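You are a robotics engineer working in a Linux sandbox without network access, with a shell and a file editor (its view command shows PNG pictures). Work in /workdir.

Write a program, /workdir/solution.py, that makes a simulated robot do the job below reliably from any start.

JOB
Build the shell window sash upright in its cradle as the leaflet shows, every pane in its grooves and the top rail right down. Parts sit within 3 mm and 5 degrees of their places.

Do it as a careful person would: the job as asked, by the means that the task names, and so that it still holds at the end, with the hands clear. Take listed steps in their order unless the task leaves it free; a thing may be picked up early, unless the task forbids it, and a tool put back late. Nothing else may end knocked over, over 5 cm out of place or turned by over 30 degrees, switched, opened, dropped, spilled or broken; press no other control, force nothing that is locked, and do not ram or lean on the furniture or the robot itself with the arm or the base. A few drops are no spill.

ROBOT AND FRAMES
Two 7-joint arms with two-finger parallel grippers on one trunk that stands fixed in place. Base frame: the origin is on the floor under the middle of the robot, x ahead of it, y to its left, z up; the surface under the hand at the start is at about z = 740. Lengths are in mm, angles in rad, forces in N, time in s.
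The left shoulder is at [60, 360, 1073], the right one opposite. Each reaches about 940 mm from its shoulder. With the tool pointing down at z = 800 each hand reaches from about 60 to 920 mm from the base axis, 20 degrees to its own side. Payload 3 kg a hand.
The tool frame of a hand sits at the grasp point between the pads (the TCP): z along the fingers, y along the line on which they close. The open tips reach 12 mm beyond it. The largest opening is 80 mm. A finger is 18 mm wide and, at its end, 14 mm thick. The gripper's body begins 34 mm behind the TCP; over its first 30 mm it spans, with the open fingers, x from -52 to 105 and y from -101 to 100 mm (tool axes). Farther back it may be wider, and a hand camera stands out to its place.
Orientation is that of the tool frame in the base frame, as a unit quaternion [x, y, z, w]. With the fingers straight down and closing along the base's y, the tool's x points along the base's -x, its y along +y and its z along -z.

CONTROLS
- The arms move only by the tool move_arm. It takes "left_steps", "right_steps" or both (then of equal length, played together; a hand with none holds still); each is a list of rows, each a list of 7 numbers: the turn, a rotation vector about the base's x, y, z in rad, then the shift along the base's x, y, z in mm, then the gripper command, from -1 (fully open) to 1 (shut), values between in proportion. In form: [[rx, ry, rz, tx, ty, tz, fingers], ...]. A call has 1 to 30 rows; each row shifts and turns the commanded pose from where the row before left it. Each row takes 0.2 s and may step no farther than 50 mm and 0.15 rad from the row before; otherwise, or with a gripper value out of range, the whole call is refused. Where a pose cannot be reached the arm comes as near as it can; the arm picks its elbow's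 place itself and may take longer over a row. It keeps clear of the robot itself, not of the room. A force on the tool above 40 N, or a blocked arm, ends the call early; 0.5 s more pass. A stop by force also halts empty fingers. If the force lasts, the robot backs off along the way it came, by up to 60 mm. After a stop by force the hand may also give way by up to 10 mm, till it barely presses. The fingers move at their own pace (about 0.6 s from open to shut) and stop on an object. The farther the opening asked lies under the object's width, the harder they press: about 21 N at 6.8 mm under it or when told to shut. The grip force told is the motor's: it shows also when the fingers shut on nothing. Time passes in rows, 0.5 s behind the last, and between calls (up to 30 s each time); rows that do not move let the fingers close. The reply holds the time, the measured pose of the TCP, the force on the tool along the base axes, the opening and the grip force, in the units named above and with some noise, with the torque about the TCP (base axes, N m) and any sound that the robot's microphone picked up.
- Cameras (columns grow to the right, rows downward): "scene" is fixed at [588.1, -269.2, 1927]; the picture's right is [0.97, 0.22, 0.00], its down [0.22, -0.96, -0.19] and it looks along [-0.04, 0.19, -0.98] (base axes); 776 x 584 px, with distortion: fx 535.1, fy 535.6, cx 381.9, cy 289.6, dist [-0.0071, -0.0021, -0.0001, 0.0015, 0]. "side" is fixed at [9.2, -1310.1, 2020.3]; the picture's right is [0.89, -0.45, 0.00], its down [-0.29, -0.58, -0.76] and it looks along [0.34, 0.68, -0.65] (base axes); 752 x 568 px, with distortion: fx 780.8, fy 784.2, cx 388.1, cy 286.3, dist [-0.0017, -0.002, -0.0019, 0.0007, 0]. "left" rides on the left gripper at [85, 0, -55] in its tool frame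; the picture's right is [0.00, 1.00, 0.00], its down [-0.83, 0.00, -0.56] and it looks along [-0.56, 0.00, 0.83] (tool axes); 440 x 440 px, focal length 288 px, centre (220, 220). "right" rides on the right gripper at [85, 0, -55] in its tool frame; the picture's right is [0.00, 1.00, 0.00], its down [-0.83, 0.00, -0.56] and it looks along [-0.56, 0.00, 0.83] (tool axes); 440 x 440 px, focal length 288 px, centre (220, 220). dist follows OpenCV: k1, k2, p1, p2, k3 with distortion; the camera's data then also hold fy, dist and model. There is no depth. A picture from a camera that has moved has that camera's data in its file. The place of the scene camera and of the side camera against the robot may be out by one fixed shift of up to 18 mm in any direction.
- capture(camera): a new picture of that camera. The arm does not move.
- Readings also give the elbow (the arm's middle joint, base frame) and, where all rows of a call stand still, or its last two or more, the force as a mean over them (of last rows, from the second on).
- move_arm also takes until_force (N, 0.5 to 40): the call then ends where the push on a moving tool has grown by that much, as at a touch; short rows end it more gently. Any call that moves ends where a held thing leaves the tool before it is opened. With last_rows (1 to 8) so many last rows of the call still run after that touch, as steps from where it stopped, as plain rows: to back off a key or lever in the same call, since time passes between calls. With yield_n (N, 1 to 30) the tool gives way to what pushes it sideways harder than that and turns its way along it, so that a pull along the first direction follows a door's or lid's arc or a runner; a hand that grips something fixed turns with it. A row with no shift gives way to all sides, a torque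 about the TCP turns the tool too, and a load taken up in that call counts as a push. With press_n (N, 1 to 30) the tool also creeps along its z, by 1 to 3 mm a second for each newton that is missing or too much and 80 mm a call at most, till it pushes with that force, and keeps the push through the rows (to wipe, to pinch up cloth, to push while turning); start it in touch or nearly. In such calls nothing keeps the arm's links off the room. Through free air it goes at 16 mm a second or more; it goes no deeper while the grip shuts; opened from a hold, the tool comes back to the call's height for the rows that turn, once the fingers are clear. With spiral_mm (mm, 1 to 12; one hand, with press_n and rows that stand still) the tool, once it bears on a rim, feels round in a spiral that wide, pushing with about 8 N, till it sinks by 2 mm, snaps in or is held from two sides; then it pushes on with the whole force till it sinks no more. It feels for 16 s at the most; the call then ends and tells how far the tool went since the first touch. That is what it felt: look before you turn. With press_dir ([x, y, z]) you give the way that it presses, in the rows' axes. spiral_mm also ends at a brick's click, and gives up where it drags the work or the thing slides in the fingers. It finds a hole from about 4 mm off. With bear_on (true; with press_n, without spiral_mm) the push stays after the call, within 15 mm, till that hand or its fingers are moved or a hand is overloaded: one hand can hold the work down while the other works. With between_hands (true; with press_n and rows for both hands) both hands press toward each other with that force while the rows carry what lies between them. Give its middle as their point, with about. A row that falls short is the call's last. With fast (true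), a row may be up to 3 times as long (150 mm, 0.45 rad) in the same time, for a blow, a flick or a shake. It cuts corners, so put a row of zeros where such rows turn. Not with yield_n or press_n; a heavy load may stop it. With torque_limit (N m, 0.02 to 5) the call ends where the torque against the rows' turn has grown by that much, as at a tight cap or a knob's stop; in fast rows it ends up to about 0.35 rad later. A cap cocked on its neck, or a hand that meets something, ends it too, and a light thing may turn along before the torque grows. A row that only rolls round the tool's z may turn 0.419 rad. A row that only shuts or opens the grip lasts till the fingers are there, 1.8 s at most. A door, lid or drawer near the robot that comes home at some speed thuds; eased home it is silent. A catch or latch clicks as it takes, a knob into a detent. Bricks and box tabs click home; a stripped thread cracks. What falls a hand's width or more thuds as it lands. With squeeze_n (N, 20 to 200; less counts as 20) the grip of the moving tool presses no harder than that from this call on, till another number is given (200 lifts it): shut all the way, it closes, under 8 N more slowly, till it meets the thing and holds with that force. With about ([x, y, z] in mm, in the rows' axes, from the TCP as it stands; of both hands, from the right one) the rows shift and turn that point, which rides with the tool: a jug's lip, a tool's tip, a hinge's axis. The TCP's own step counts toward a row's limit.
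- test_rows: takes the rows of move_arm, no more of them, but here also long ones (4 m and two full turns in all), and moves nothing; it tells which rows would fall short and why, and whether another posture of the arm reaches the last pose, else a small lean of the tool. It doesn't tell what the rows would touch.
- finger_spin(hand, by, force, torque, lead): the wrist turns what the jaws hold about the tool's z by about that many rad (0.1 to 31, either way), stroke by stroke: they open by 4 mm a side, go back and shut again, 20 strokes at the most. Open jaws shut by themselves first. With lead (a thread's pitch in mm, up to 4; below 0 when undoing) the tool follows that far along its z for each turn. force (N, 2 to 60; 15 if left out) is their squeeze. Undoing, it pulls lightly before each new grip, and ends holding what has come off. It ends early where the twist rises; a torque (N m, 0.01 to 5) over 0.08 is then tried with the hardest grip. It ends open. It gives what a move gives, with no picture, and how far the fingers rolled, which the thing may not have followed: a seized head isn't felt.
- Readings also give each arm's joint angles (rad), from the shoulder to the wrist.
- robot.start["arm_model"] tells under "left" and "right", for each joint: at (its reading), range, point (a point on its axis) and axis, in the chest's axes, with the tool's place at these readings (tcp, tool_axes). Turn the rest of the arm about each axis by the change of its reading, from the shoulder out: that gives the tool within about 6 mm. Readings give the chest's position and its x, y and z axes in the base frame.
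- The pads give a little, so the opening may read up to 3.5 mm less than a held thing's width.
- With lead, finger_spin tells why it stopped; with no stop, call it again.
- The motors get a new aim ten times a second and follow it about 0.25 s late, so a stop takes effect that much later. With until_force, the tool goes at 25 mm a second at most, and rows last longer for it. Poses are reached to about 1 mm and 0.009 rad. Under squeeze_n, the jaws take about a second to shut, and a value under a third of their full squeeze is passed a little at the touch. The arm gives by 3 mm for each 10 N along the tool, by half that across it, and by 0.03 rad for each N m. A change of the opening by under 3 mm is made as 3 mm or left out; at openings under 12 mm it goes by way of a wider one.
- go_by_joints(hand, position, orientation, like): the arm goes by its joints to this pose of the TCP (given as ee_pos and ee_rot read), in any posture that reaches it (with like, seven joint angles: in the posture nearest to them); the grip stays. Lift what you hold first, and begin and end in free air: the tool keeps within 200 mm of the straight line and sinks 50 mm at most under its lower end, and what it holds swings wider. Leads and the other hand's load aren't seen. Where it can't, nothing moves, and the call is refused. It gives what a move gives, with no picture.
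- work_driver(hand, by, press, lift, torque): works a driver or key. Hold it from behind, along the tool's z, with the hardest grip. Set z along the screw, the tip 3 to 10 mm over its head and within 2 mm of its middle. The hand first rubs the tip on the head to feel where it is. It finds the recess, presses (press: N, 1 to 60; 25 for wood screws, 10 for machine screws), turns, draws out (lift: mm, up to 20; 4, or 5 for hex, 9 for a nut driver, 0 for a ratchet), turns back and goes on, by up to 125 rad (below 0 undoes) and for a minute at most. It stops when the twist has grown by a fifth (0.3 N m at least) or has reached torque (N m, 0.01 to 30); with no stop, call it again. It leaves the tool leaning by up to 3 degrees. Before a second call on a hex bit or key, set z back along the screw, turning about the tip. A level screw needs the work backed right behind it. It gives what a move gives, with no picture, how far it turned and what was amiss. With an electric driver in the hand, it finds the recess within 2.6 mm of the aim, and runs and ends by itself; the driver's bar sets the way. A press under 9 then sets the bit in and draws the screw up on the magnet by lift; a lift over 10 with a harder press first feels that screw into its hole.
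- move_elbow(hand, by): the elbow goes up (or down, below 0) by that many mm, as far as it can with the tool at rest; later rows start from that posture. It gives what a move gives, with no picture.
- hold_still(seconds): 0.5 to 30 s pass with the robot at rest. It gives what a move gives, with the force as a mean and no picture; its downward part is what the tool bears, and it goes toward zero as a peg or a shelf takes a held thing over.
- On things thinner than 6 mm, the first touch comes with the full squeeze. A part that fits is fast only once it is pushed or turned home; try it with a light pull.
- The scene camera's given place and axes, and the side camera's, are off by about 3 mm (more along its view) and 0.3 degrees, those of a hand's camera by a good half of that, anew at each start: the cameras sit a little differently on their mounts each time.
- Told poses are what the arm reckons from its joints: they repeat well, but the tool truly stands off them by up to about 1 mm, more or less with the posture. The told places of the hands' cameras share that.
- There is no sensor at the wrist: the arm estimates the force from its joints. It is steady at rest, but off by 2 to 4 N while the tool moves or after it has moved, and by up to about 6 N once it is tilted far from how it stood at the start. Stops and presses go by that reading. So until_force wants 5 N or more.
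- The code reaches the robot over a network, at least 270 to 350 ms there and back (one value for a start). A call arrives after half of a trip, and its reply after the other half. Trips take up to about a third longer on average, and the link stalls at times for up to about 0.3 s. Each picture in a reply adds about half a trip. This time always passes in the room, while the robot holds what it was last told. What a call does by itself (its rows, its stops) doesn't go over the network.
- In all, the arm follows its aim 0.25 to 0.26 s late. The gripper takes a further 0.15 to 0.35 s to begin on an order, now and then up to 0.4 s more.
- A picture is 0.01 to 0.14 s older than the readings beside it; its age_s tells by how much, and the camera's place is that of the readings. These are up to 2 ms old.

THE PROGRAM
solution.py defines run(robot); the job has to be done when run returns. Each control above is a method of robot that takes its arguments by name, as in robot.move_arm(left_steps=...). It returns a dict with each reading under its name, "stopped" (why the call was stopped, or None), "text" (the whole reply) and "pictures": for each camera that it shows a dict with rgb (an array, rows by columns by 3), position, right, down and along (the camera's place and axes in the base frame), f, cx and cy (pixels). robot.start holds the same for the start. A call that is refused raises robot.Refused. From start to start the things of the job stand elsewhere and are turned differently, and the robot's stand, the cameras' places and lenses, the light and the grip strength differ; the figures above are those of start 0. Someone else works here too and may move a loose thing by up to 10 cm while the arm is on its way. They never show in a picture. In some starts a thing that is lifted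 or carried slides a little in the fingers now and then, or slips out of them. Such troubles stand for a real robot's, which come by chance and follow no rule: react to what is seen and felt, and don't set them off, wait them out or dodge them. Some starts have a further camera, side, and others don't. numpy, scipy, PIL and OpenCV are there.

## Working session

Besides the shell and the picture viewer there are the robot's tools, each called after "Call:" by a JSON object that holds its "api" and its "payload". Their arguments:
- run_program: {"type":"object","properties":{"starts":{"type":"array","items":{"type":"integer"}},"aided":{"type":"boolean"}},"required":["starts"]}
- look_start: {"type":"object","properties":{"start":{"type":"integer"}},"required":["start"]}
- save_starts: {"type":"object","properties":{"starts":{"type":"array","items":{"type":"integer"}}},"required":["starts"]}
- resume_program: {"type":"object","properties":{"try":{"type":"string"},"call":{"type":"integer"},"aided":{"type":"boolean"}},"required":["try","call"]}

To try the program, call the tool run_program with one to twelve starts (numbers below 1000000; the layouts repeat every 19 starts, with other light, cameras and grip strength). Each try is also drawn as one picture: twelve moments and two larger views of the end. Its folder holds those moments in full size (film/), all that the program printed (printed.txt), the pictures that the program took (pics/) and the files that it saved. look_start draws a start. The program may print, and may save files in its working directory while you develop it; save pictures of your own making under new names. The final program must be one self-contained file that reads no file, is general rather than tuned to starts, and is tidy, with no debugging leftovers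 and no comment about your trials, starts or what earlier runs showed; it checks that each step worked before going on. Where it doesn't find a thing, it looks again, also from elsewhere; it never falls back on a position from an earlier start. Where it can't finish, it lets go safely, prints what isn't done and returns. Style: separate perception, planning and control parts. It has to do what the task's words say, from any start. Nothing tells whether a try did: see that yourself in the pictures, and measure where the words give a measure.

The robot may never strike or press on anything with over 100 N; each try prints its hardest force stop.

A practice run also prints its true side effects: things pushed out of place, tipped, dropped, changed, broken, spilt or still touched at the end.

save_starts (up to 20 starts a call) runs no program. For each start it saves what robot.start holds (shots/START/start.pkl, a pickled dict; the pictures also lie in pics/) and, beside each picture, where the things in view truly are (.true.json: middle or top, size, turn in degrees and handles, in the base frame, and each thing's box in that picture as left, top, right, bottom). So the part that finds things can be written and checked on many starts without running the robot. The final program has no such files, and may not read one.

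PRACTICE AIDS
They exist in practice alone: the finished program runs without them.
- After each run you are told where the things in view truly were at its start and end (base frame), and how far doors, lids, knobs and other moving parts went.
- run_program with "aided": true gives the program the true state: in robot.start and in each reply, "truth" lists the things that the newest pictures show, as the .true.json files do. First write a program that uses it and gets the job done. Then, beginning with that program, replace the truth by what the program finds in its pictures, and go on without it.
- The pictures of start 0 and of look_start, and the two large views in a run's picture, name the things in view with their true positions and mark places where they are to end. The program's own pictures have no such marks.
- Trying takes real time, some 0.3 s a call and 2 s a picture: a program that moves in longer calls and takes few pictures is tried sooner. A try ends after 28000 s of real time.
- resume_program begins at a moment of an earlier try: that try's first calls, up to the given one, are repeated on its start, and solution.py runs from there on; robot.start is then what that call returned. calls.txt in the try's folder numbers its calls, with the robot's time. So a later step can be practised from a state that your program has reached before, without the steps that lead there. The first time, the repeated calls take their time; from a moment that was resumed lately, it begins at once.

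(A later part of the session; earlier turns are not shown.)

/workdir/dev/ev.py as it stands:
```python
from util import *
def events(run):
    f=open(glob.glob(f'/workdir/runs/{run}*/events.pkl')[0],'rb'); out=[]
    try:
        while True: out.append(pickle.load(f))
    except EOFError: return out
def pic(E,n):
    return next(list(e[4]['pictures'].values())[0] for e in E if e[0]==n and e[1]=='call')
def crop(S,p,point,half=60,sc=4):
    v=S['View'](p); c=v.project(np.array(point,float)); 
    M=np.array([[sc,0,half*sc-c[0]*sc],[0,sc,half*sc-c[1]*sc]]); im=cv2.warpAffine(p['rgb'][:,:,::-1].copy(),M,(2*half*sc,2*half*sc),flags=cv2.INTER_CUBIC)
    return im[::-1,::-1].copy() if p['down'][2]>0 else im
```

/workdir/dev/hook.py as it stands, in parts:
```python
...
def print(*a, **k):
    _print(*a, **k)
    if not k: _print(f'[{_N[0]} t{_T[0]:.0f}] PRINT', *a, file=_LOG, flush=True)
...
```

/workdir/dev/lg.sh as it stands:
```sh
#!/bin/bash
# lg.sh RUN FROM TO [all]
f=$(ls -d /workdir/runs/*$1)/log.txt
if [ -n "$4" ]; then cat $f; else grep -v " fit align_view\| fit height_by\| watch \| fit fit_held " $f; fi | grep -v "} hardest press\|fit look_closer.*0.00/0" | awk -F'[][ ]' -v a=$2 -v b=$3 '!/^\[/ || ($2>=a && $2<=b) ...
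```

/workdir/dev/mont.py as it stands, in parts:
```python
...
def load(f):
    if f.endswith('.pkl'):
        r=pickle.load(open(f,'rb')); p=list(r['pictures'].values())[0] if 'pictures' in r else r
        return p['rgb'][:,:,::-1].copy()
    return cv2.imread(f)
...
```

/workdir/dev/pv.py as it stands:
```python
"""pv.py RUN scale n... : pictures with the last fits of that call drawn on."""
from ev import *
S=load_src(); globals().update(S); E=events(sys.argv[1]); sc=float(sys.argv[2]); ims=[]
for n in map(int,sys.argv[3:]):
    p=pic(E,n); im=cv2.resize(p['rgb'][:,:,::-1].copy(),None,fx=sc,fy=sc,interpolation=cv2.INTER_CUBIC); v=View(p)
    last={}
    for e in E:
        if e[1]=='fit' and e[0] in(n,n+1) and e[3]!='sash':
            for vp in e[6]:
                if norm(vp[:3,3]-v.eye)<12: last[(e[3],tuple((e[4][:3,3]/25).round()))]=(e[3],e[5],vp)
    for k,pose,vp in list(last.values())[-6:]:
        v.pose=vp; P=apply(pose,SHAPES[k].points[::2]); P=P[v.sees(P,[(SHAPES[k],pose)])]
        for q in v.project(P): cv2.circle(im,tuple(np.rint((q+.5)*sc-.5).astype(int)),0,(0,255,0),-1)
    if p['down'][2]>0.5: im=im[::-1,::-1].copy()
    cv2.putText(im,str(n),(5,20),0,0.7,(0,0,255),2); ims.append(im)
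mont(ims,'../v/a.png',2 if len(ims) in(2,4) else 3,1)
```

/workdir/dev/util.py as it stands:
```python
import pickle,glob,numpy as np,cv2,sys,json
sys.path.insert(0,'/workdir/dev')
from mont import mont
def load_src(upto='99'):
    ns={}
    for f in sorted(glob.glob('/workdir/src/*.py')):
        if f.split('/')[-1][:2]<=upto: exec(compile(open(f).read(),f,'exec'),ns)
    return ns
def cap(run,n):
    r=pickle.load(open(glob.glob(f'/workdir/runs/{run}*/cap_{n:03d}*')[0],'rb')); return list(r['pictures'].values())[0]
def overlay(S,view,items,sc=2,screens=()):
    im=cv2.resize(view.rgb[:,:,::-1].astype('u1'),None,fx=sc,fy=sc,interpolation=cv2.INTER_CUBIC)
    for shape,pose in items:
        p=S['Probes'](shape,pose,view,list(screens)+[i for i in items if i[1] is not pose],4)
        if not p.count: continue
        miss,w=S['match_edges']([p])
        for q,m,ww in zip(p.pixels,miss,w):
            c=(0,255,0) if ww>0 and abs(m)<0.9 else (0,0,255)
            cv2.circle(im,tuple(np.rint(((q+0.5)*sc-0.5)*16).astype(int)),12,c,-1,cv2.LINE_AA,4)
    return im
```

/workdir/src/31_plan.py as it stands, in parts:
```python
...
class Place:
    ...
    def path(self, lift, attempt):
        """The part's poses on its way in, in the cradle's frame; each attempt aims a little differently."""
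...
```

```bash
cd /workdir; for s in 017_start2 017_start3 017_start7 017_start8 011_start50 011_start55; do echo "--- $s"; grep -n -B6 -A3 "closed amiss" runs/$s/log.txt | cut -c1-250 | head -12; done
```

```text
--- 017_start2
307-[327 t846]  fit height_by_edges bar v1 0.35/0.53/0.24/77 [0.2 0.  5.2] [-0.1 -0.   0. ] 
308-[327 t846]  height short bar 2 0.0
309-[327 t846] == short bar 3 right from [443.2   0.  747.3] tilt 0 cost 13.3 lift 53.0 open 46 cpu 96 wall 1279
310-[331 t863]  fit find_again bar v1 0.98/0.97/0.69/197 [ 0.8 -1.   0.1] [ 0.   0.  -0.4] 
311-[333 t867]  feel 9 [-0.2  0.4 -0. ] [ 0.2 -0.  -0. ] F [3.6, 2.2, 1.2]
312-[334 t868]  fingers 0.0 18.0
313:[336 t871] PRINT the fingers closed amiss at a bar
314-[338 t876]  fit check_rack sash v1 0.94/0.67/0.52/36 [0.9 0.4 0. ] [-0.  0.  0.] 
315-[338 t876] stock rack[667. 346. 740.] bar[753. 120. 747.] rail[338. -38. 755.] bar[396. -45. 747.] missing []
316-[338 t876]    panes [([782.0, -172.0, 741.0], 0, 151)] end 614.5 truth [([583.0, 37.0, 813.0], -90.0), ([782.0, -171.0, 741.0], 61.0)]
--- 017_start3
244-[310 t835]  fit height_by_edges bar v1 0.94/0.73/0.61/111 [-0.1 -0.  -2. ] [ 0. -0. -0.] 
245-[310 t835]  height short bar 2 -0.0
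246-[310 t835] == aside bar to [442.5  49.8 747. ] left from [735.1  14.5 747.4] tilt 10 cost 9.0 lift 0.0 open 80 cpu 125 wall 1279
247-[313 t848]  fit find_again bar v1 0.99/0.96/0.79/230 [ 0.2  0.  -0.2] [-0.  -0.   0.9]  truth-fit [-0.2 -0.6 -0.1]
248-[315 t853]  feel 9 [ 0.2 -0.1  0.7] [0.  0.2 0.2] F [0.1, 0.2, 0.6]
249-[316 t855]  fingers 0.0 21.9
250:[318 t858] PRINT the fingers closed amiss at a bar
251-[320 t860]  fit check_rack sash v1 0.94/0.95/0.60/98 [-3.2  0.4 -0. ] [-0.  -0.   0.2] 
252-[320 t860] stock rack[585. 387. 740.] bar[741. 206. 747.] rail[338.  16. 754.] bar[674.  75. 747.] missing []
253-[320 t860]    panes [([438.0, 417.0, 740.0], 0, 180)] end 664.6 truth [([438.0, 417.0, 741.0], -91.0)]
--- 017_start7
35-[50 t140] move_arm {'until_force': 8} stopped in row 10 (right hand): the force on the tool changed by as much as was asked; the commanded pose now 
36-[50 t140]  feel 8 [0.1 0.1 0.9] [ 0.  -0.3 -0.2] F [1.5, 0.5, 2.0]
37-[52 t143] == aside bar to [386.5   5.2 747. ] left from [840.2  52.5 747. ] tilt 20 cost 10.1 lift 0.0 open 80 cpu 39 wall 213
38-[54 t150]  fit find_again bar v1 1.00/0.96/0.78/226 [-0.7 -0.2 -0.1] [-0.  -0.   0.1] 
39-[56 t155]  feel 9 [0.1 0.  0.1] [-0.1  0.2  0. ] F [0.4, -0.5, 0.3]
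40-[57 t156]  fingers 0.0 29.5
41:[59 t159] PRINT the fingers closed amiss at a bar
42-[63 t176]  fit check_rack sash v1 0.75/0.94/0.58/309 [-1.8  2.2 -0.3] [0.  0.2 0.4] 
43-[63 t176] stock rack[611. 274. 740.] mullion[ 381. -313.  748.] mullion[ 817. -441.  748.] mullion[ 708. -441.  748.] stile[ 522. -432.  753.] stile[ 606. -403.  753.] bar[ 757. -208.  747.] bar[860. 155. 747.] rail[ 469. -133.  754.] bar[ 387. -1
44-[63 t176]    panes [] end inf truth []
--- 017_start8
34-[49 t140]  fingers 19.5 20.8
35-[51 t148]  feel 8 [0.1 0.1 0.5] [ 0.2  0.2 -0. ] F [-1.7, -1.5, 5.7]
36-[53 t151] == aside bar to [336.6   4.8 747. ] left from [758.4  47.9 747.3] tilt 0 cost 0.8 lift 0.0 open 46 cpu 36 wall 230
37-[55 t158]  fit find_again bar v1 0.88/0.97/0.64/196 [-0.1  0.5  0.2] [-0.  -0.   0.4] 
38-[57 t162]  feel 9 [-0.   0.  -0.9] [ 0.   0.  -0.2] F [0.5, 0.1, -0.4]
39-[58 t164]  fingers 0.0 14.9
40:[60 t167] PRINT the fingers closed amiss at a bar
41-[64 t183]  fit check_rack sash v1 0.59/0.82/0.38/272 [-1.8  0.6  0. ] [-0.   0.   0.1] 
42-[64 t183] stock rack[465. 251. 740.] stile[ 435. -536.  753.] mullion[ 582. -466.  748.] mullion[ 680. -465.  748.] stile[ 336. -356.  753.] mullion[ 863. -394.  748.] bar[799. 331. 747.] bar[ 770. -158.  747.] rail[ 407. -135.  754.] bar[ 337. -1
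43-[64 t183]    panes [] end inf truth []
--- 011_start50
21-[34 t91]  fingers 25.6 40.3
22-[37 t102]  feel 8 [0.1 0.6 1.7] [-0.  -0.  -0.3] F [-1.1, 0.3, 1.5]
23-[39 t105] == aside bar to [422.8  50.1 747. ] left from [822.  182.2 747. ] tilt 20 cost 8.3 lift 0.0 open 80 cpu 30 wall 204
24-[42 t116]  fit find_again bar v1 1.00/0.97/0.72/230 [ 0.1 -0.8 -0.1] [-0.  0.  0.] 
25-[44 t120]  feel 9 [-0.1  0.8  0.3] [-0.2 -0.  -0. ] F [0.9, 0.5, 0.0]
26-[45 t122]  fingers 0.0 31.4
27:[47 t125] PRINT the fingers closed amiss at a bar
28-[49 t130]  fit check_rack sash v1 0.60/0.68/0.47/567 [-0.6  0.5  0.3] [-0.   0.   0.1] 
29-[49 t130] stock rack[739. 414. 740.] mullion[ 666. -305.  748.] stile[ 589. -334.  753.] mullion[ 725. -364.  748.] stile[ 488. -324.  753.] mullion[ 783. -290.  748.] bar[409. -41. 747.] bar[796. -40. 747.] rail[493.  50. 754.] bar[787. 267. 747.
30-[65 t164] stock rack[740. 414. 740.] mullion[ 666. -305.  748.] stile[ 588. -334.  753.] mullion[ 725. -364.  748.] stile[ 488. -323.  753.] mullion[ 783. -290.  748.] bar[409. -41. 747.] bar[796. -40. 747.] rail[493.  51. 754.] bar[787. 267. 747.
--- 011_start55
23-[56 t160] move_arm {'until_force': 8} stopped in row 10 (right hand): the force on the tool changed by as much as was asked; the commanded pose now 
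24-[56 t160]  feel 8 [-0.5  0.   3.9] [ 0.1 -0.1 -0.3] F [-0.2, 1.1, 1.6]
25-[58 t163] == aside bar to [493.   69.8 747. ] right from [ 809.1 -155.7  746.9] tilt 10 cost 6.1 lift 0.0 open 80 cpu 52 wall 311
26-[60 t168]  fit find_again bar v1 0.96/0.97/0.70/266 [ 0.3  0.3 -0.1] [-0.  -0.  -0.5] 
27-[62 t172]  feel 9 [ 1.  -0.   0.1] [0.2 0.3 0.3] F [1.5, 0.2, 0.1]
28-[63 t174]  fingers 0.0 24.8
29:[65 t178] PRINT the fingers closed amiss at a bar
30-[67 t180]  fit check_rack sash v1 0.00/0.00/0.00/0 [0. 0. 0.] [0. 0. 0.] 
31-[67 t180] stock rack[630. 301. 740.] mullion[ 687. -361.  748.] mullion[ 604. -379.  748.] mullion[ 926. -335.  748.] stile[ 393. -260.  753.] stile[ 533. -362.  753.] bar[456. -21. 747.] bar[793. 209. 747.] bar[471. 171. 747.] rail[388. 245. 754.
32-[67 t180] == aside bar to [493.   69.8 747. ] right from [775.7 -77.1 747. ] tilt 0 cost 4.1 lift 0.0 open 80 cpu 53 wall 327
```

```bash
cd /workdir/dev; grep -n "DROP\|==" ../runs/017_start2/log.txt | cut -c1-140 | sed -n 1,50p
```

```text
3:[0 t0] DROPS {('pane', 6): 0.65, ('pane', 2): 0.68, ('bar', 2): 0.83, ('mullion', 1): 0.26}
8:[21 t64] == bottom rail right from [489.1  33.9 754.1] tilt 0 cost 3.4 lift 0.0 open 52 cpu 27 wall 127
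22:[34 t89] == aside rail to [338.3 -35.8 754. ] left from [657.  -98.2 754.3] tilt 0 cost 8.4 lift 0.0 open 52 cpu 30 wall 161
48:[45 t125] == aside bar to [443.3  -0.8 747. ] right from [718.6 -34.2 747. ] tilt 0 cost 0.1 lift 0.0 open 46 cpu 33 wall 192
53:[55 t152] == aside bar to [ 408.3 -105.8  747. ] left from [771.6   4.6 747. ] tilt 0 cost 7.5 lift 0.0 open 80 cpu 33 wall 220
58:[65 t180] == stile 1 right from [ 826.4 -424.4  753.1] tilt 45 cost 3.9 lift 0.0 open 52 cpu 34 wall 243
72:[81 t222] == stile 2 left from [ 495.7 -217.   753.5] tilt 39 cost 3.7 lift 0.0 open 52 cpu 37 wall 311
102:[98 t274] == mullion 1 right from [ 583.3 -447.   748.1] tilt 45 cost 1.0 lift 0.0 open 46 cpu 42 wall 371
116:[115 t318] == mullion 2 right from [ 526.  -318.1  748.2] tilt 45 cost 1.0 lift 0.0 open 46 cpu 43 wall 436
121:[123 t337] DROP mullion 0.26 [ 582.3 -301.8  997.8]
126:[126 t344] == mullion 2 right from [ 526.4 -297.8  748.1] tilt 45 cost 0.9 lift 0.0 open 46 cpu 45 wall 467
140:[140 t377] == aside mullion to [ 513.3 -350.8  748. ] right from [ 749.4 -195.3  748.1] tilt 10 cost 4.1 lift 0.0 open 46 cpu 47 wall 53
146:[149 t398] == mullion 3 right from [ 513.3 -350.8  748. ] tilt 45 cost 5.1 lift 10.0 open 46 cpu 47 wall 569
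160:[165 t437] == lower pane 1 left from [575.3 357.1 779. ] tilt 0 cost 17.7 lift 70.0 open 26 cpu 50 wall 641
175:[179 t473] == lower pane 2 left from [605.5 274.4 779. ] tilt 0 cost 17.7 lift 70.0 open 26 cpu 52 wall 712
190:[193 t508] == lower pane 3 left from [626.1 377.3 779. ] tilt 0 cost 17.7 lift 70.0 open 26 cpu 53 wall 778
197:[200 t524] DROP pane 0.68 [ 598.4  111.9 1027.3]
207:[227 t597] == lower pane 3 left from [657.2 295.  779. ] tilt 0 cost 17.7 lift 70.0 open 26 cpu 67 wall 885
222:[241 t632] == lower pane 4 left from [677.5 396.8 779. ] tilt 0 cost 17.7 lift 70.0 open 26 cpu 69 wall 952
243:[255 t668] == short bar 1 right from [375.  239.7 746.9] tilt 0 cost 13.9 lift 53.0 open 46 cpu 71 wall 1023
247:[264 t698] DROP bar 0.83 [ 583.6  113.5 1014.4]
271:[308 t795] == short bar 2 left from [ 409.3 -106.   747.3] tilt 0 cost 13.3 lift 53.0 open 46 cpu 92 wall 1173
309:[327 t846] == short bar 3 right from [443.2   0.  747.3] tilt 0 cost 13.3 lift 53.0 open 46 cpu 96 wall 1279
317:[338 t876] == aside bar to [443.3  -0.8 747. ] right from [396.3 -45.5 747. ] tilt 20 cost 6.3 lift 0.0 open 34 cpu 98 wall 1311
322:[347 t896] == short bar 3 left from [443.3  -0.8 747. ] tilt 0 cost 13.3 lift 53.0 open 46 cpu 98 wall 1339
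357:[365 t941] == aside bar to [443.3  -0.8 747. ] left from [752.6 119.8 747.3] tilt 10 cost 3.2 lift 0.0 open 46 cpu 105 wall 1431
362:[376 t977] == short bar 4 left from [443.3  -0.8 747. ] tilt 0 cost 13.3 lift 53.0 open 46 cpu 106 wall 1487
396:[395 t1024] == upper pane 1 left from [709.4 314.7 779. ] tilt 0 cost 0.2 lift 0.0 open 26 cpu 110 wall 1603
412:[409 t1056] == upper pane 2 left from [728.5 416.9 779. ] tilt 0 cost 0.2 lift 0.0 open 26 cpu 111 wall 1667
427:[424 t1101] == upper pane 3 left from [759.6 333.4 779. ] tilt 0 cost 0.2 lift 0.0 open 26 cpu 118 wall 1782
449:[439 t1143] == drag pane to [ 533.3 -330.8  740. ] right from [ 782.1 -172.4  740.6] tilt 22 cost 0.0 lift 0.0 open 30 cpu 126 wall 1879
463:[468 t1222] == drag pane to [413.3 -90.8 740. ] right from [ 534.7 -329.6  740.4] tilt 0 cost 0.0 lift 0.0 open 30 cpu 140 wall 1970
474:[479 t1247] == drag pane to [413.3 299.2 740. ] right from [414.4 -92.7 740.1] tilt 0 cost 0.0 lift 0.0 open 30 cpu 145 wall 2005
485:[492 t1286] == drag pane to [413.3 539.2 740. ] left from [412.3 293.6 740.1] tilt 15 cost 0.0 lift 0.0 open 30 cpu 148 wall 2048
496:[504 t1318] == drag pane to [400.  606.5 740. ] left from [414.4 533.1 740.1] tilt 0 cost 0.0 lift 0.0 open 30 cpu 150 wall 2083
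507:[514 t1337] == upper pane 4 left from [401.7 604.4 740.1] tilt 90 cost 4.6 lift 0.0 open 26 cpu 151 wall 2100
519:[527 t1369] == top rail left from [337.7 -36.8 754.7] tilt 0 cost 0.0 lift 0.0 open 52 cpu 152 wall 2188
672:[584 t1500] == top rail left from [334.5 -36.5 754.1] tilt 10 cost 2.0 lift 0.0 open 52 cpu 172 wall 2446
805:[640 t1622] == top rail left from [332.4 -35.5 754.1] tilt 0 cost 2.5 lift 0.0 open 52 cpu 187 wall 2686
878:[696 t1738] == top rail left from [330.1 -33.7 754.1] tilt 0 cost 5.0 lift 0.0 open 52 cpu 196 wall 2909
971:[751 t1852] == top rail left from [327.  -32.8 754.1] tilt 10 cost 4.5 lift 0.0 open 52 cpu 207 wall 3152
1084:[806 t1971] == top rail left from [324.  -31.9 754.1] tilt 0 cost 2.5 lift 0.0 open 52 cpu 221 wall 3387
1157:[861 t2084] == top rail left from [321.3 -30.8 754.1] tilt 0 cost 5.0 lift 0.0 open 52 cpu 229 wall 3608
1290:[916 t2200] == top rail left from [318.9 -29.5 754.1] tilt 10 cost 2.0 lift 0.0 open 52 cpu 241 wall 3841
1363:[971 t2311] == top rail left from [316.4 -28.  754.1] tilt 0 cost 2.5 lift 0.0 open 52 cpu 248 wall 4045
1556:[1026 t2437] == top rail left from [313.3 -27.3 754.1] tilt 0 cost 4.0 lift 0.0 open 52 cpu 267 wall 4290
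1669:[1081 t2552] == top rail right from [309.8 -26.1 754.1] tilt 10 cost 4.5 lift 0.0 open 52 cpu 279 wall 4488
1742:[1135 t2657] == top rail left from [308.1 -23.3 754.1] tilt 10 cost 4.5 lift 0.0 open 52 cpu 287 wall 4674
1875:[1190 t2778] == top rail left from [304.6 -21.2 754.1] tilt 0 cost 4.8 lift 0.0 open 52 cpu 301 wall 4919
1988:[1245 t2896] == top rail left from [300.9 -20.2 754.1] tilt 10 cost 4.5 lift 0.0 open 52 cpu 313 wall 5150
```

View /workdir/runs/017_start2/film.png

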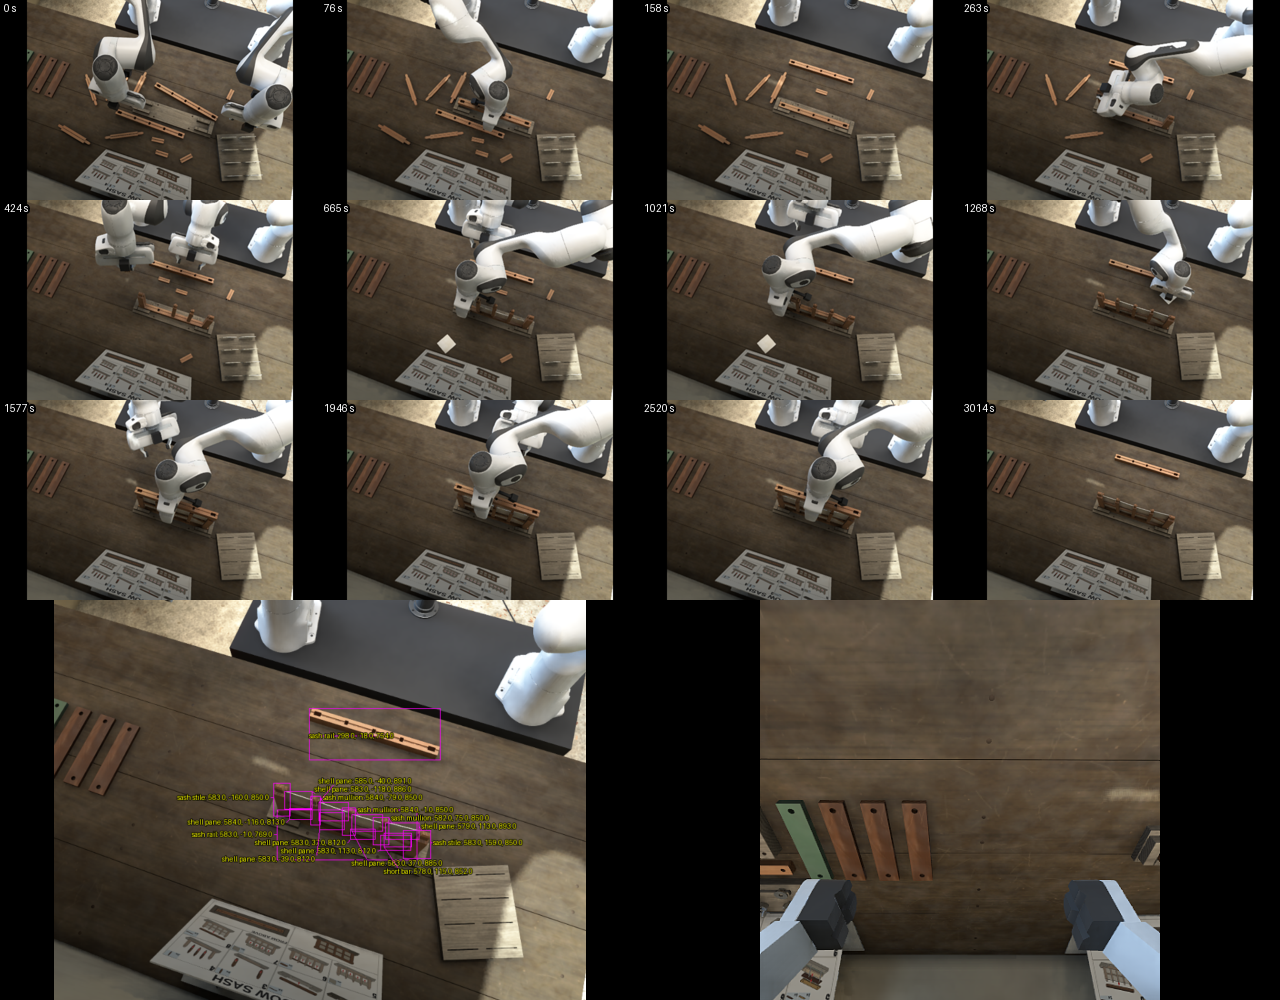

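```bash
cd /workdir/dev; W=230 ./lg.sh 017_start2 264 308 all | head -40; python pv.py 017_start2 1.2 300 303 306 308
```

```text
[264 t698] DROP bar 0.83 [ 583.6  113.5 1014.4]
[264 t698] PRINT the bar was dropped for the test
[268 t708]  fit check_rack sash v1 0.79/0.59/0.51/232 [0.2 2.6 0. ] [-0.   0.   0.1] 
[270 t713]  fit inspect bar v1 0.12/0.11/0.05/81 [-1.9  9.3  0. ] [-0.  -0.   0.2] 
[273 t722]  fit inspect bar v1 0.57/0.70/0.14/54 [-0.8 -1.8  0. ] [ 0.  -0.  -0.3] 
[273 t722]  fit inspect bar v1 0.40/0.44/0.10/50 [1.4 0.2 0. ] [0. 0. 0.] 
[273 t722]  fit inspect bar v1 0.32/0.40/0.11/47 [3.7 0.7 0.1] [ 0.  0. -0.] 
[273 t722]  fit inspect bar v1 0.45/0.52/0.13/51 [-3.2 -0.8 -0. ] [ 0.  -0.   0.1] 
[273 t722]  fit inspect bar v1 0.38/0.50/0.12/42 [-1.9 -0.4 -0. ] [ 0. -0. -0.] 
[273 t722] stock rack[667. 347. 740.] bar[753. 121. 747.] rail[338. -36. 754.] bar[443.   1. 747.] bar[ 409. -106.  747.] missing ['bar']
[273 t722]    panes [([782.0, -170.0, 740.0], 0, 151)] end 614.5 truth [([583.0, 36.0, 813.0], -90.0), ([782.0, -171.0, 741.0], 61.0)]
[287 t745] stock rack[667. 346. 740.] bar[753. 121. 747.] rail[338. -37. 754.] bar[443.   0. 747.] bar[ 409. -106.  747.] missing ['bar']
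[287 t745]    panes [([784.0, -171.0, 741.0], 0, 151)] end 614.5 truth [([583.0, 36.0, 813.0], -90.0), ([782.0, -171.0, 741.0], 61.0)]
[303 t779] stock rack[667. 346. 740.] bar[753. 121. 747.] rail[338. -37. 754.] bar[443.   0. 747.] bar[ 409. -106.  747.] missing ['bar']
[303 t779]    panes [([783.0, -171.0, 741.0], 0, 151)] end 614.5 truth [([583.0, 36.0, 813.0], -90.0), ([782.0, -171.0, 741.0], 61.0)]
[304 t779]  fit align_view sash v1 0.44/0.83/0.32/18 [ 0.8  0.8 -0.2] [-0.  0. -0.] 
[306 t792]  fit align_view sash v1 0.67/0.71/0.41/1223 [-1.  -0.2 -0. ] [-0.  -0.   0.1] 
[306 t792]  watch (array([ 339. ,  211.5, 1093.3]), np.float64(-22.0))
[306 t792]  fit height_by_edges bar v1 0.39/0.50/0.28/113 [0.1 0.  2.2] [ 0.1  0.  -0. ]  truth-fit [-5.4  0.8 -1.6]
[308 t795]  fit align_view sash v1 0.72/0.77/0.43/974 [-0.6 -0.9 -0.2] [0.  0.  0.1] 
[308 t795]  watch (array([ 296.7,  113.8, 1055.2]), np.float64(-0.0))
[308 t795]  fit height_by_edges bar v1 0.40/0.50/0.29/114 [0. 0. 1.] [-0. -0.  0.]  truth-fit [-5.4  0.8 -0.4]
[308 t795]  height short bar 1 6.0
[308 t795] PRESS short bar 1 6.0
[308 t795] == short bar 2 left from [ 409.3 -106.   747.3] tilt 0 cost 13.3 lift 53.0 open 46 cpu 92 wall 1173Traceback (most recent call last):
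  File "/workdir/dev/pv.py", line 5, in <module>
    p=pic(E,n); im=cv2.resize(p['rgb'][:,:,::-1].copy(),None,fx=sc,fy=sc,interpolation=cv2.INTER_CUBIC); v=View(p)
  File "/workdir/dev/ev.py", line 8, in pic
    return next(list(e[4]['pictures'].values())[0] for e in E if e[0]==n and e[1]=='call')
  File "/workdir/dev/ev.py", line 8, in <genexpr>
    return next(list(e[4]['pictures'].values())[0] for e in E if e[0]==n and e[1]=='call')
                ~~~~~~~~~~~~~~~~~~~~~~~~~~~~~~~^^^
IndexError: list index out of range
```

```bash
cd /workdir; cat src/22_track.py; cat src/21_find.py
```

```text
# =============================================================================
# Perception: a closer look at things whose place is about known
# =============================================================================

def fit_held(part, guess, tool, views, screens):
    """Fits a part in a hand, which can only have slid and turned between the flat pads."""
    across = np.abs(guess[:3, :3].T @ tool[:3, 1]) > 0.7

    def fit(pose, slide, some):
        sigma = np.r_[np.where(across, 1.0, slide), np.where(across, 0.8 * slide, 0.4)]
        return (fit_shape if part.kind == "pane" else fit_along)(part.shape, pose, sigma, some, screens)

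    near = fit(guess, 2.0, views)
    fits = [near, fit(fit(guess, 7.0, views[:1]).pose, 1.5, views)]
    if max(one.support for one in fits) < 0.8:
        fits += [fit(tool @ turn(y=deg(sign * by)) @ inverse(tool) @ guess, 3.0, views) for by in (7, 14, 22) for sign in SIGNS]
    # A pane's outline is faint against the leaflet, so it takes more to believe that it has slid.
    return max(fits, key=lambda one: one.merit * (1.2 if one is near and part.kind == "pane" else 1.0))


def align_view(view, sash, pose, screens):
    """Sets a view's camera right against the sash.  Tells whether that worked."""
    fit = fit_shape(sash, pose, (1.5, 1.5, 1.5, 0.15, 0.15, 0.2), [view], screens)
    if fit.good(0.5, 80):
        view.move(pose @ inverse(fit.pose))
    return fit.good(0.5, 80)


def likeness(part, pose, view, screens, wood):
    """How much of a pane's or a bar's face, were it at the pose, has its colour.  wood: the sash's colour."""
    if part.kind == "pane":
        points = corners(np.linspace(-20, 20, 9), (0,), np.linspace(-23, 23, 16))
    else:
        front = np.sign(apply(inverse(pose), view.eye)[1])
        section = [(10, z) for z in np.linspace(-6, 6, 7)] + [(7, 7), (4, 7)]
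        points = [(x, front * y, z) for x in np.linspace(-25, 25, 14) for y, z in section]
    points = apply(pose, points)
    points = points[view.sees(points, screens)]
    if len(points) < 30:
        return 0.0
    if part.kind == "bar":
        return np.mean(warmth(colours(view, points)) > warmth(wood) - 0.35)
    above, below = (paleness(colours(view, points + (0, 0, by))) for by in (2.5, -2.5))
    return np.mean((np.minimum(above, below) > paleness(wood) + 0.45) & (np.abs(above - below) < 0.2))


def height_by_colour(part, most, view, screens, wood):
    """About how far a pane or a bar stands above its place; None if it is not seen on the way there."""
    heights = np.arange(0, most, 2.0)
    shares = np.array([likeness(part, raised(part.pose, by), view, screens, wood) for by in heights])
    if shares.max() < 0.75:
        return None
    first = np.argmax(shares >= 0.75)
    return heights[first + (0 if part.kind == "pane" else shares[first:first + 4].argmax())]


def height_by_edges(part, heights, view, screens):
    """How far the highest end of a wooden part stands above its place; None if it is at none of the heights."""
    up, across = np.abs(part.pose[2, :3]) > 0.7, np.arange(3) == 1
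    sigma = np.r_[np.where(up, 5.0 if up[0] else 2.5, 0.6), np.where(across, 1.0, 0.2)]
    best = None
    for by in heights:
        fit = fit_shape(part.shape, raised(part.pose, by), sigma, [view], screens)
        best = fit if best is None or fit.merit > best.merit else best
        if best.good(0.75, 12):
            break
    if not best.good(0.55, 12):
        return None
    return (apply(best.pose, part.shape.corners) - apply(part.pose, part.shape.corners))[:, 2].max()


def height_above(part, most, view, things):
    """How far a built part stands above its place; None if it is not seen on the way there."""
    screens = screens_of(things, part)
    if part.kind not in ("pane", "bar"):
        return height_by_edges(part, np.arange(0, most, 8.0), view, screens)
    frame = np.vstack([apply(thing.pose, thing.shape.skin) for thing in things
                       if thing.kind in ("stile", "mullion") and thing.top > TABLE + 100])
    frame = frame[view.sees(frame, screens)]
    height = height_by_colour(part, most, view, screens, np.median(colours(view, frame), axis=0)) if len(frame) else None
    if height is None or part.kind == "pane":
        return height
    closer = height_by_edges(part, [height], view, screens)
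    return height if closer is None or abs(closer - height) > 5 else closer


def camera_mount(picture, opening):
    """How a hand's camera sits off its told place, from where it sees the open fingers."""
    edges = np.array([
        [(10.86, 13.03, -4.01), (10.95, 12.88, 7.99)], [(11.03, 7.99, -3.99), (10.74, 8.02, 8.01)],
        [(7.78, 8.8, 11.0), (7.77, 12.5, 10.94)], [(7.65, 1.01, 10.75), (7.9, 7.5, 10.87)],
        [(-8.75, 0.51, -5.01), (-8.85, 6.5, -5.13)], [(8.0, 6.68, -6.84), (-8.0, 6.75, -6.75)],
        [(10.78, 13.99, -6.22), (11.81, 18.44, -14.23)], [(-6.73, 6.61, -6.33), (-7.14, 11.95, -16.35)],
        [(11.53, 5.72, -6.42), (11.6, 12.35, -16.42)]])
    fingers = Shape([box(0.01, 0.01, 0.01)], mirrored(edges + (0, opening / 2, 0), "y"), 0.7)
    view = View(picture)
    fit = fit_shape(fingers, view.tool, (2, 2, 2, 0.15, 0.15, 0.15), [view])
    return inverse(CAMERA_IN_TOOL) @ inverse(fit.pose) @ view.tool @ CAMERA_IN_TOOL if fit.good() else np.eye(4)


# =============================================================================
# Perception: finding things on the table
# =============================================================================

WORK_AREA = (250.0, -720.0), (1020.0, 720.0)
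CLEAR_RACK = 0.38
GROOVE_DIP = 0.9


def warmth(rgb):
    """High on the sash's wood, against the table and the grey fixtures."""
    return np.log(np.maximum(rgb[..., 0] - 0.6 * rgb[..., 1] - 0.4 * rgb[..., 2], 0) + 8)


def paleness(rgb):
    """High on the grey fixtures and the leaflet, against the table and the wood."""
    return np.log(np.maximum(rgb[..., 2] - 0.45 * rgb[..., 0], 0) + 8)


def colours(view, points):
    return view.sample(view.smooth, view.project(points)[None])[0]


def box_pairs(x, y):
    """Points just inside a rectangle's outline, and their partners just outside it."""
    inset = min(0.5 * y, 7.0)
    along = np.linspace(-1, 1, int(np.clip(x / 11, 4, 10))) * (x - 8)
    across = np.linspace(-1, 1, 3) * (y - inset)
    inner = [(a, s * (y - inset)) for a in along for s in SIGNS] + [(s * (x - 7), a) for a in across for s in SIGNS]
    outer = [(a, s * (y + 8)) for a in along for s in SIGNS] + [(s * (x + 8), a) for a in across for s in SIGNS]
    return np.array([inner, outer])


class Chart:
    """One measure of colour from several views, laid onto a level plane."""

    CELL = 3.0

    def __init__(self, views, measure, area, z, screens=()):
        self.low = np.array(area[0], float)
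        xs, ys = (np.arange(a, b, self.CELL) for a, b in zip(*area))
        self.points = np.stack([*np.meshgrid(xs, ys, indexing="ij"), np.full((len(xs), len(ys)), z)], -1)
        total, weight = np.zeros((2, len(xs), len(ys)))
        for view in views:
            rays, pixels = self.points - view.eye, view.project(self.points)
            trust = view.sample(view.clear(screens), pixels) * (rays @ view.pose[:3, 2] > 20)
            trust *= (rays[..., 2] / norm(rays, axis=2)) ** 6 * (view.focal[0] / rays[..., 2]) ** 4
            total += trust * view.sample(measure(cv2.GaussianBlur(view.rgb, (0, 0), 1.0)), pixels)
            weight += trust
        self.value = np.where(weight > 1e-5, total / (weight + 1e-12), np.nan).astype(np.float32)

    def blank(self, thing, margin=4.0):
        """Forgets what lies within a thing's outline."""
        cells = (apply(thing.pose, thing.shape.corners)[:, 1::-1] - self.low[::-1]) / self.CELL
        outline = cv2.convexHull(np.rint(cells).astype(np.int32))
        mask = np.zeros(self.value.shape, np.uint8)
        cv2.fillConvexPoly(mask, outline, 1)
        cv2.polylines(mask, [outline], True, 1, int(2 * margin / self.CELL) + 1)
        self.value[mask > 0] = np.nan

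    def outlines(self, pairs, headings, contrast, least=0.35):
        """Level poses at which the inner points of the pairs outshine the outer ones, best first."""
        pad = int(norm(pairs, axis=2).max() / self.CELL) + 2
        padded = np.pad(self.value / contrast, pad, constant_values=np.nan)
        rows, columns = self.value.shape
        best, best_heading = np.zeros((2, rows, columns), np.float32)
        for angle in headings:
            cells = np.rint(pairs @ turn(z=angle)[:2, :2].T / self.CELL).astype(int) + pad
            score = np.zeros_like(best)
            for (i, j), (k, m) in zip(*cells):
                step = padded[i:i + rows, j:j + columns] - padded[k:k + rows, m:m + columns]
                cv2.patchNaNs(step, 0.1)
                score += np.tanh(step)
            best_heading[score > best] = angle
            best = np.maximum(best, score)
        peaks = np.argwhere((best >= cv2.dilate(best, np.ones((7, 7), np.uint8))) & (best > least * pairs.shape[1]))
        peaks = sorted(map(tuple, peaks), key=lambda cell: -best[cell])
        return [shift(*self.points[cell][:2], TABLE) @ turn(z=float(best_heading[cell])) for cell in peaks]


def level_sigma(pose, slide, spin, lift=0.5):
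    """The sigma of a thing that rests on one face: it slides and spins only."""
    up = np.abs(pose[2, :3]) > 0.7
    return np.r_[np.where(up, lift, slide), np.where(up, spin, 0.1)]


def fit_rack(guess, slots, pane, views, screens, reach):
    """Fits the rack with panes in these slots.  Its grain shows faint edges everywhere, so the clearest fit wins."""
    shape = Shape.joined([(SHAPES["rack"], np.eye(4))] + [(pane, slot) for slot in slots])
    guesses = [guess @ shift(y=by) for by in np.arange(-reach, reach + 1, 7)]
    return max((fit_shape(shape, one, (3, 3, 0.7, 0.25, 0.25, 1), views, screens) for one in guesses), key=lambda fit: fit.clarity)


def find_rack(views, slots, known, like=0.0):
    """The best fit of the rack, which looks the same either way round, with a heading near the given one."""
    chart = Chart(views, paleness, WORK_AREA, TABLE + 13)
    for thing in known:
        chart.blank(thing)
    guesses = chart.outlines(box_pairs(90, 106), like + deg(np.arange(-90, 90, 3)), 0.4)[:3]
    fits = [fit_rack(guess, slots, SHAPES["pane"], views, screens_of(known), 21) for guess in guesses]
    return max(fits, key=lambda fit: fit.clarity * (fit.count > 100), default=Fit(None))


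def find_fixtures(views):
    """The leaflet, the cradle and the full rack, as far as they are found."""
    chart = Chart(views, paleness, WORK_AREA, TABLE + 13)
    edge = np.linspace(-195, 195, 10)
    leaflet = np.array([[(9, y) for y in edge] + [(x, s * 198) for x in (8, 16, 24) for s in SIGNS],
                        [(-10, y) for y in edge] + [(x, s * 232) for x in (8, 16, 24) for s in SIGNS]])
    found = {}
    for kind, pairs, headings, contrast in (("leaflet", leaflet, np.arange(-20, 21, 2), 1.5),
                                            ("cradle", box_pairs(198, 42), np.arange(60, 121, 2), 0.4)):
        screens = screens_of(found.values())
        guesses = chart.outlines(pairs, deg(headings), contrast)[:3]
        fits = [fit_shape(SHAPES[kind], guess, level_sigma(guess, 5, 1.5), views, screens) for guess in guesses]
        fit = max(fits, key=lambda one: one.support, default=None)
        if fit and fit.good(0.35):
            found[kind] = Thing(kind, spot_of(fit.pose))
            chart.blank(found[kind])
    fit = find_rack(views, RACK_SLOTS, list(found.values()))
    if fit.clarity > CLEAR_RACK:
        found["rack"] = Thing("rack", spot_of(fit.pose))
    return found


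def find_table_end(view, start, screens):
    """The y of the table's left end: the first clear, straight edge from a point on the table on; infinite if there is none."""
    fits = [fit_shape(TABLE_END, shift(*start) @ shift(y=by), (0, 4, 0, 0, 0, 1), [view], screens) for by in range(0, 500, 10)]
    least = max(0.4, 0.8 * max(fit.clarity for fit in fits if fit.count > 25 or not fit.clarity))
    return next((fit.pose[1, 3] for fit in fits if fit.count > 25 and fit.clarity > least), np.inf)


def groove_dip(shape, pose, views, screens):
    """How bright a part is along the middle of its z face, against the rest of that face; None if no view shows it."""
    along, dips = np.linspace(-1, 1, 30) * 0.85 * min(shape.high[0], 65), []
    points = apply(pose, corners(along, np.linspace(-6, 6, 13), shape.high[2:]))
    for view in views:
        seen, pixels = view.sees(points, [(shape, pose)] + screens).reshape(30, 13).all(1), view.project(points).reshape(30, 13, 2)
        if seen.sum() > 8 and norm(pixels[15, 0] - pixels[15, -1]) > 5:
            profile = np.median(view.sample(view.smooth[..., 0], pixels)[seen], axis=0)
            dips.append(profile[3:-3].min() / min(profile[:4].max(), profile[-4:].max()))
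    return min(dips, default=None)


def turned_to_groove(stile, view, screens):
    """The pose of a stile that lies on its side, from whether the flank in view has the groove."""
    for flank, other in itertools.permutations((stile.pose, stile.pose @ turn(x=np.pi))):
        dip = groove_dip(stile.shape, flank, [view], screens)
        if dip is not None:
            return flank if dip < GROOVE_DIP else other
    return None


def refit(part, views, screens, slide):
    """Fits a lying part near its pose, as level if it lies flat on the table and else as lying anyhow."""
    spin = np.degrees(0.4 * slide / part.shape.high[0]) + 1
    sigma = level_sigma(part.pose, slide, spin) if part.lies_flat else (slide, slide, slide, 8, spin + 1, spin + 1)
    return fit_along(part.shape, part.pose, sigma, views, screens)


def fit_lying(kind, floor, views, screens):
    """Fits a wooden part as lying on a floor frame, with a groove up or else any other face."""
    def rolled(roll):
        return refit(Thing(kind, SHAPES[kind].laid(floor, deg(roll))), views, screens, 4.0)

    fit = rolled(0)
    if (groove_dip(SHAPES[kind], fit.pose, views, screens) or 0) < GROOVE_DIP:
        return fit
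    return max(rolled(180) if kind == "stile" else fit, rolled(90), key=lambda one: one.support)


def support_under(spot, half, things):
    """The floor frame on which a part over this spot would come to rest, given what lies there."""
    points = apply(inverse(spot), np.vstack([apply(thing.pose, thing.shape.skin) for thing in things]))
    along, up = np.vstack([points[(np.abs(points) < (*half, 75)).all(1), ::2], (-half[0], 0), (half[0], 0)]).T
    slopes = np.linspace(-1, 1, 101)
    heights = (up - np.outer(slopes, along)).max(1)
    return spot @ shift(z=heights.min()) @ turn(y=-np.arctan(slopes[heights.argmin()]))


def overlaps(pose, other, half):
    along, across = np.abs((pose[:2, 3] - other[:2, 3]) @ turn(z=heading(other))[:2, :2])
    return along < 1.5 * half[0] and across < 14


def has_room(part, things):
    """Whether a part's pose keeps its axis out of the things."""
    axis = apply(part.pose, np.outer(np.linspace(-0.9, 0.9, 25), part.shape.high * (1, 0, 0)))
    return all(thing.shape.distance(apply(inverse(thing.pose), axis)).min() > 3 for thing in things)


def find_wood(views, wanted, known, level=17.0):
    """Finds wooden parts of the wanted kinds (a list, with repeats) whose tops are about that far above the table.
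    Returns each with the support of its fit."""
    wanted, found, raised_up = list(wanted), {}, level > 20
    chart = Chart(views, warmth, WORK_AREA, TABLE + level, screens_of(thing for thing in known if thing.top > TABLE + 60))
    for thing in known:
        if thing.top <= TABLE + 60 and not (raised_up and thing.kind in ("cradle", "rack")):
            chart.blank(thing, 0 if thing.kind in ("cradle", "rack") else 4)
    for kinds, half, step in ((("rail",), (176, 13), 2), (("stile", "mullion"), (93, 11), 4), (("bar",), (30, 10), 12)):
        if not set(kinds) & set(wanted):
            continue
        tried, fits = [], []
        for spot in chart.outlines(box_pairs(*half), deg(np.arange(0, 180, step)), 0.6):
            if len(tried) < sum(map(wanted.count, kinds)) + 2 and not any(overlaps(spot, other, half) for other in tried):
                tried.append(spot)
                floor = support_under(spot, half, known) if raised_up else spot
                fits += [(kind, fit_lying(kind, floor, views, screens_of([*known, *found]))) for kind in kinds if kind in wanted]
        for kind, fit in sorted(fits, key=lambda pair: -pair[1].support):
            part = Thing(kind, fit.pose)
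            if kind in wanted and fit.good(0.55, 20) and has_room(part, [*known, *found]):
                wanted.remove(kind)
                found[part] = fit.support
                chart.blank(part)
    return found


def outshines(pane, view, screens, end):
    """Along how much of its outline a pane at this pose is paler than what lies round it on the table."""
    side = np.array([[(along, 0, PANE_HALF + by) for along in np.linspace(-27, 27, 10)] for by in (-4, 5)])
    inner, outer = np.concatenate([apply(pane @ turn(y=deg(by)), side) for by in (0, 90, 180, 270)], axis=1)
    seen = view.sees(inner, screens) & view.sees(outer, screens) & (outer[:, 1] < end - 3)
    return np.sum(seen & (paleness(colours(view, inner)) > paleness(colours(view, outer)) + 0.2)) / max(seen.sum(), 18)


def is_fallen_pane(pose, views, things, end):
    """Whether a pose is one in which a pane could lie, on the table or against a thing, and a view shows one there."""
    pane = Thing("pane", pose)
    points = apply(pose, pane.shape.skin)
    rests = pane.lies_flat or any(thing.shape.distance(apply(inverse(thing.pose), points)).min() < 7 for thing in things)
    return rests and points[:, 2].min() > TABLE - 6 and any(outshines(pose, view, screens_of(things), end) > 0.8 for view in views)


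def find_panes(views, count, known, end):
    """Finds up to that many fallen panes, flat or leaning.  Returns each with the support of its fit."""
    found, shape = {}, SHAPES["pane"]
    chart = Chart(views, paleness, WORK_AREA, TABLE + 10, screens_of(thing for thing in known if thing.top > TABLE + 60))
    for spot in chart.outlines(box_pairs(PANE_HALF - 3, PANE_HALF - 3), deg(np.arange(0, 90, 10)), 0.4)[:count + 4]:
        if len(found) < count:
            screens, near = screens_of([*known, *found]), [view for view in views if view.sees(spot[None, :3, 3])[0]]
            guesses = [shape.laid(spot, deg(90)), shape.laid(support_under(spot, (20, 20), known), deg(90))]
            guesses += [shape.laid(spot @ turn(z=deg(by)), deg(roll)) for by in (0, 90, 180, 270) for roll in (72, 54, 36)]
            fits = [refit(Thing("pane", guess), near, screens, 5.0) for guess in guesses]
            for fit in sorted(fits, key=lambda one: -one.clarity - 0.1 * (one is fits[0])):
                if fit.good(0.6, 25) and is_fallen_pane(fit.pose, near, [*known, *found], end):
                    found[Thing("pane", facing_out(fit.pose))] = fit.support
                    break
    return found
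```

```bash
cd /workdir/dev; python pv.py 017_start2 1.5 306 308; cat ev.py; cat q.py
```

```text
from util import *
def events(run):
    f=open(glob.glob(f'/workdir/runs/{run}*/events.pkl')[0],'rb'); out=[]
    try:
        while True: out.append(pickle.load(f))
    except EOFError: return out
def pic(E,n):
    return next(list(e[4]['pictures'].values())[0] for e in E if e[0]==n and e[1]=='call')
def crop(S,p,point,half=60,sc=4):
    v=S['View'](p); c=v.project(np.array(point,float)); 
    M=np.array([[sc,0,half*sc-c[0]*sc],[0,sc,half*sc-c[1]*sc]]); im=cv2.warpAffine(p['rgb'][:,:,::-1].copy(),M,(2*half*sc,2*half*sc),flags=cv2.INTER_CUBIC)
    return im[::-1,::-1].copy() if p['down'][2]>0 else im
from ev import *
E=events(sys.argv[1])
for e in E:
    if e[1]=='call' and int(sys.argv[2])<=e[0]<=int(sys.argv[3]):
        k={a:b for a,b in e[3].items()}; side='left' if 'left_steps' in k else 'right'; r=e[4]
        if e[2]=='move_arm': print(e[0],side,len(k[side+'_steps']),{a:b for a,b in k.items() if 'steps' not in a},r[side+'_ee_pos'],r[side+'_ft_force'],r[side+'_grip_width'],r['stopped'] and r['text'][:400])
```

View /workdir/v/a.png

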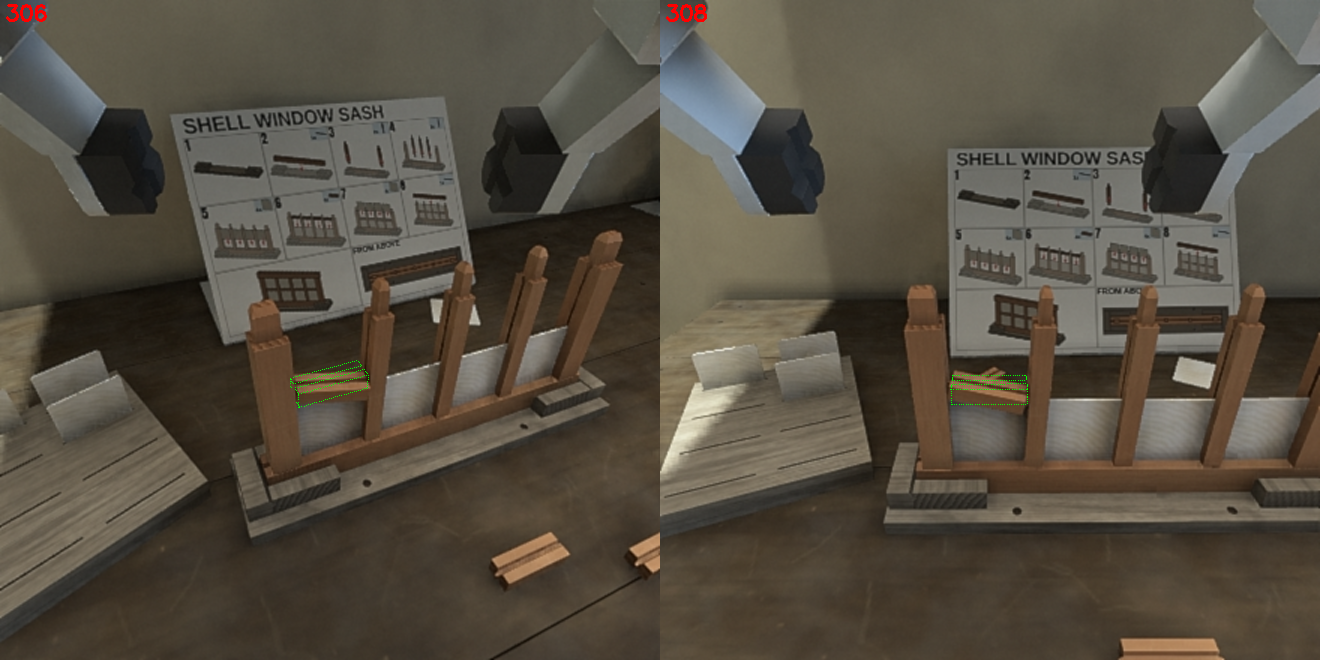

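```bash
cd /workdir/dev; cat > s1.py <<'E'
from ev import *
import os,re
for d in sorted(glob.glob('/workdir/runs/0*_start*')):
    if not os.path.exists(d+'/events.pkl') or not os.path.exists(d+'/log.txt'): continue
    log=open(d+'/log.txt').read()
    ns=[int(m) for m in re.findall(r'\[(\d+) t\d+\] PRINT[^\n]*slipped out',log)]
    if not ns or os.path.basename(d)[:3] in('012','013','014','015','016'): continue
    E=events(os.path.basename(d)+'/')if 0 else None
    f=open(d+'/events.pkl','rb'); E=[]
    try:
        while True: E.append(pickle.load(f))
    except EOFError: pass
    C={e[0]:e for e in E if e[1]=='call'}
    for n in ns:
        what=[l for l in log.split('\n') if '] ==' in l and int(l[1:].split()[0])<n][-1]
        e=C[n]; side='left' if 'left_steps' in e[3] else 'right'
        # the call that shut the fingers
        k=n
        while k>0 and not (k in C and C[k][2]=='move_arm' and side+'_steps' in C[k][3] and len(C[k][3][side+'_steps'])==1 and C[k][3][side+'_steps'][0][6]==1): k-=1
        p0=np.array(C[k][4][side+'_ee_pos']); p1=np.array(e[4][side+'_ee_pos'])
        print(os.path.basename(d),n,what.split('==')[1][:22],'dt %.1f'%(e[4]['time']-C[k][4]['time']),'calls',n-k,'moved',(p1-p0).round(),'|',(e[4]['stopped'] or '')[:50])
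E
python s1.py
```

```text
010_start38 268  upper pane 1 left fro dt 1.4 calls 1 moved [ -1.  -0. 108.] | stopped in row 4 (left hand): the held thing left 
011_start50 125  mullion 1 right from  dt 19.5 calls 4 moved [ -0.   0. 100.] | stopped in row 3 (right hand): the held thing left
011_start50 164  mullion 3 right from  dt 3.3 calls 1 moved [-15.  32. 240.] | stopped in row 11 (right hand): the held thing lef
011_start57 129  aside mullion to [ 51 dt 4.1 calls 1 moved [-351.   18.   45.] | stopped in row 16 (right hand): the held thing lef
011_start57 267  aside bar to [442.2   dt 10.6 calls 2 moved [-273. -206.  262.] | stopped in row 27 (left hand): the held thing left
011_start67 92  mullion 1 right from  dt 11.5 calls 3 moved [ -0.  -1. 124.] | stopped in row 4 (right hand): the held thing left
017_start1 110  stile 2 left from [ 5 dt 3.5 calls 1 moved [ 2.  4. 46.] | stopped in row 5 (left hand): the held thing left 
017_start1 181  mullion 3 right from  dt 1.7 calls 1 moved [ -0.   0. 104.] | stopped in row 3 (right hand): the held thing left
017_start4 306  aside bar to [493.    dt 9.9 calls 2 moved [-396.  273.  264.] | stopped in row 21 (right hand): the held thing lef
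017_start4 375  aside bar to [493.    dt 1.5 calls 1 moved [-1. -0. 50.] | stopped in row 2 (left hand): the held thing left 
017_start5 149  aside mullion to [ 51 dt 1.8 calls 1 moved [ 0.  1. 84.] | stopped in row 4 (right hand): the held thing left
```

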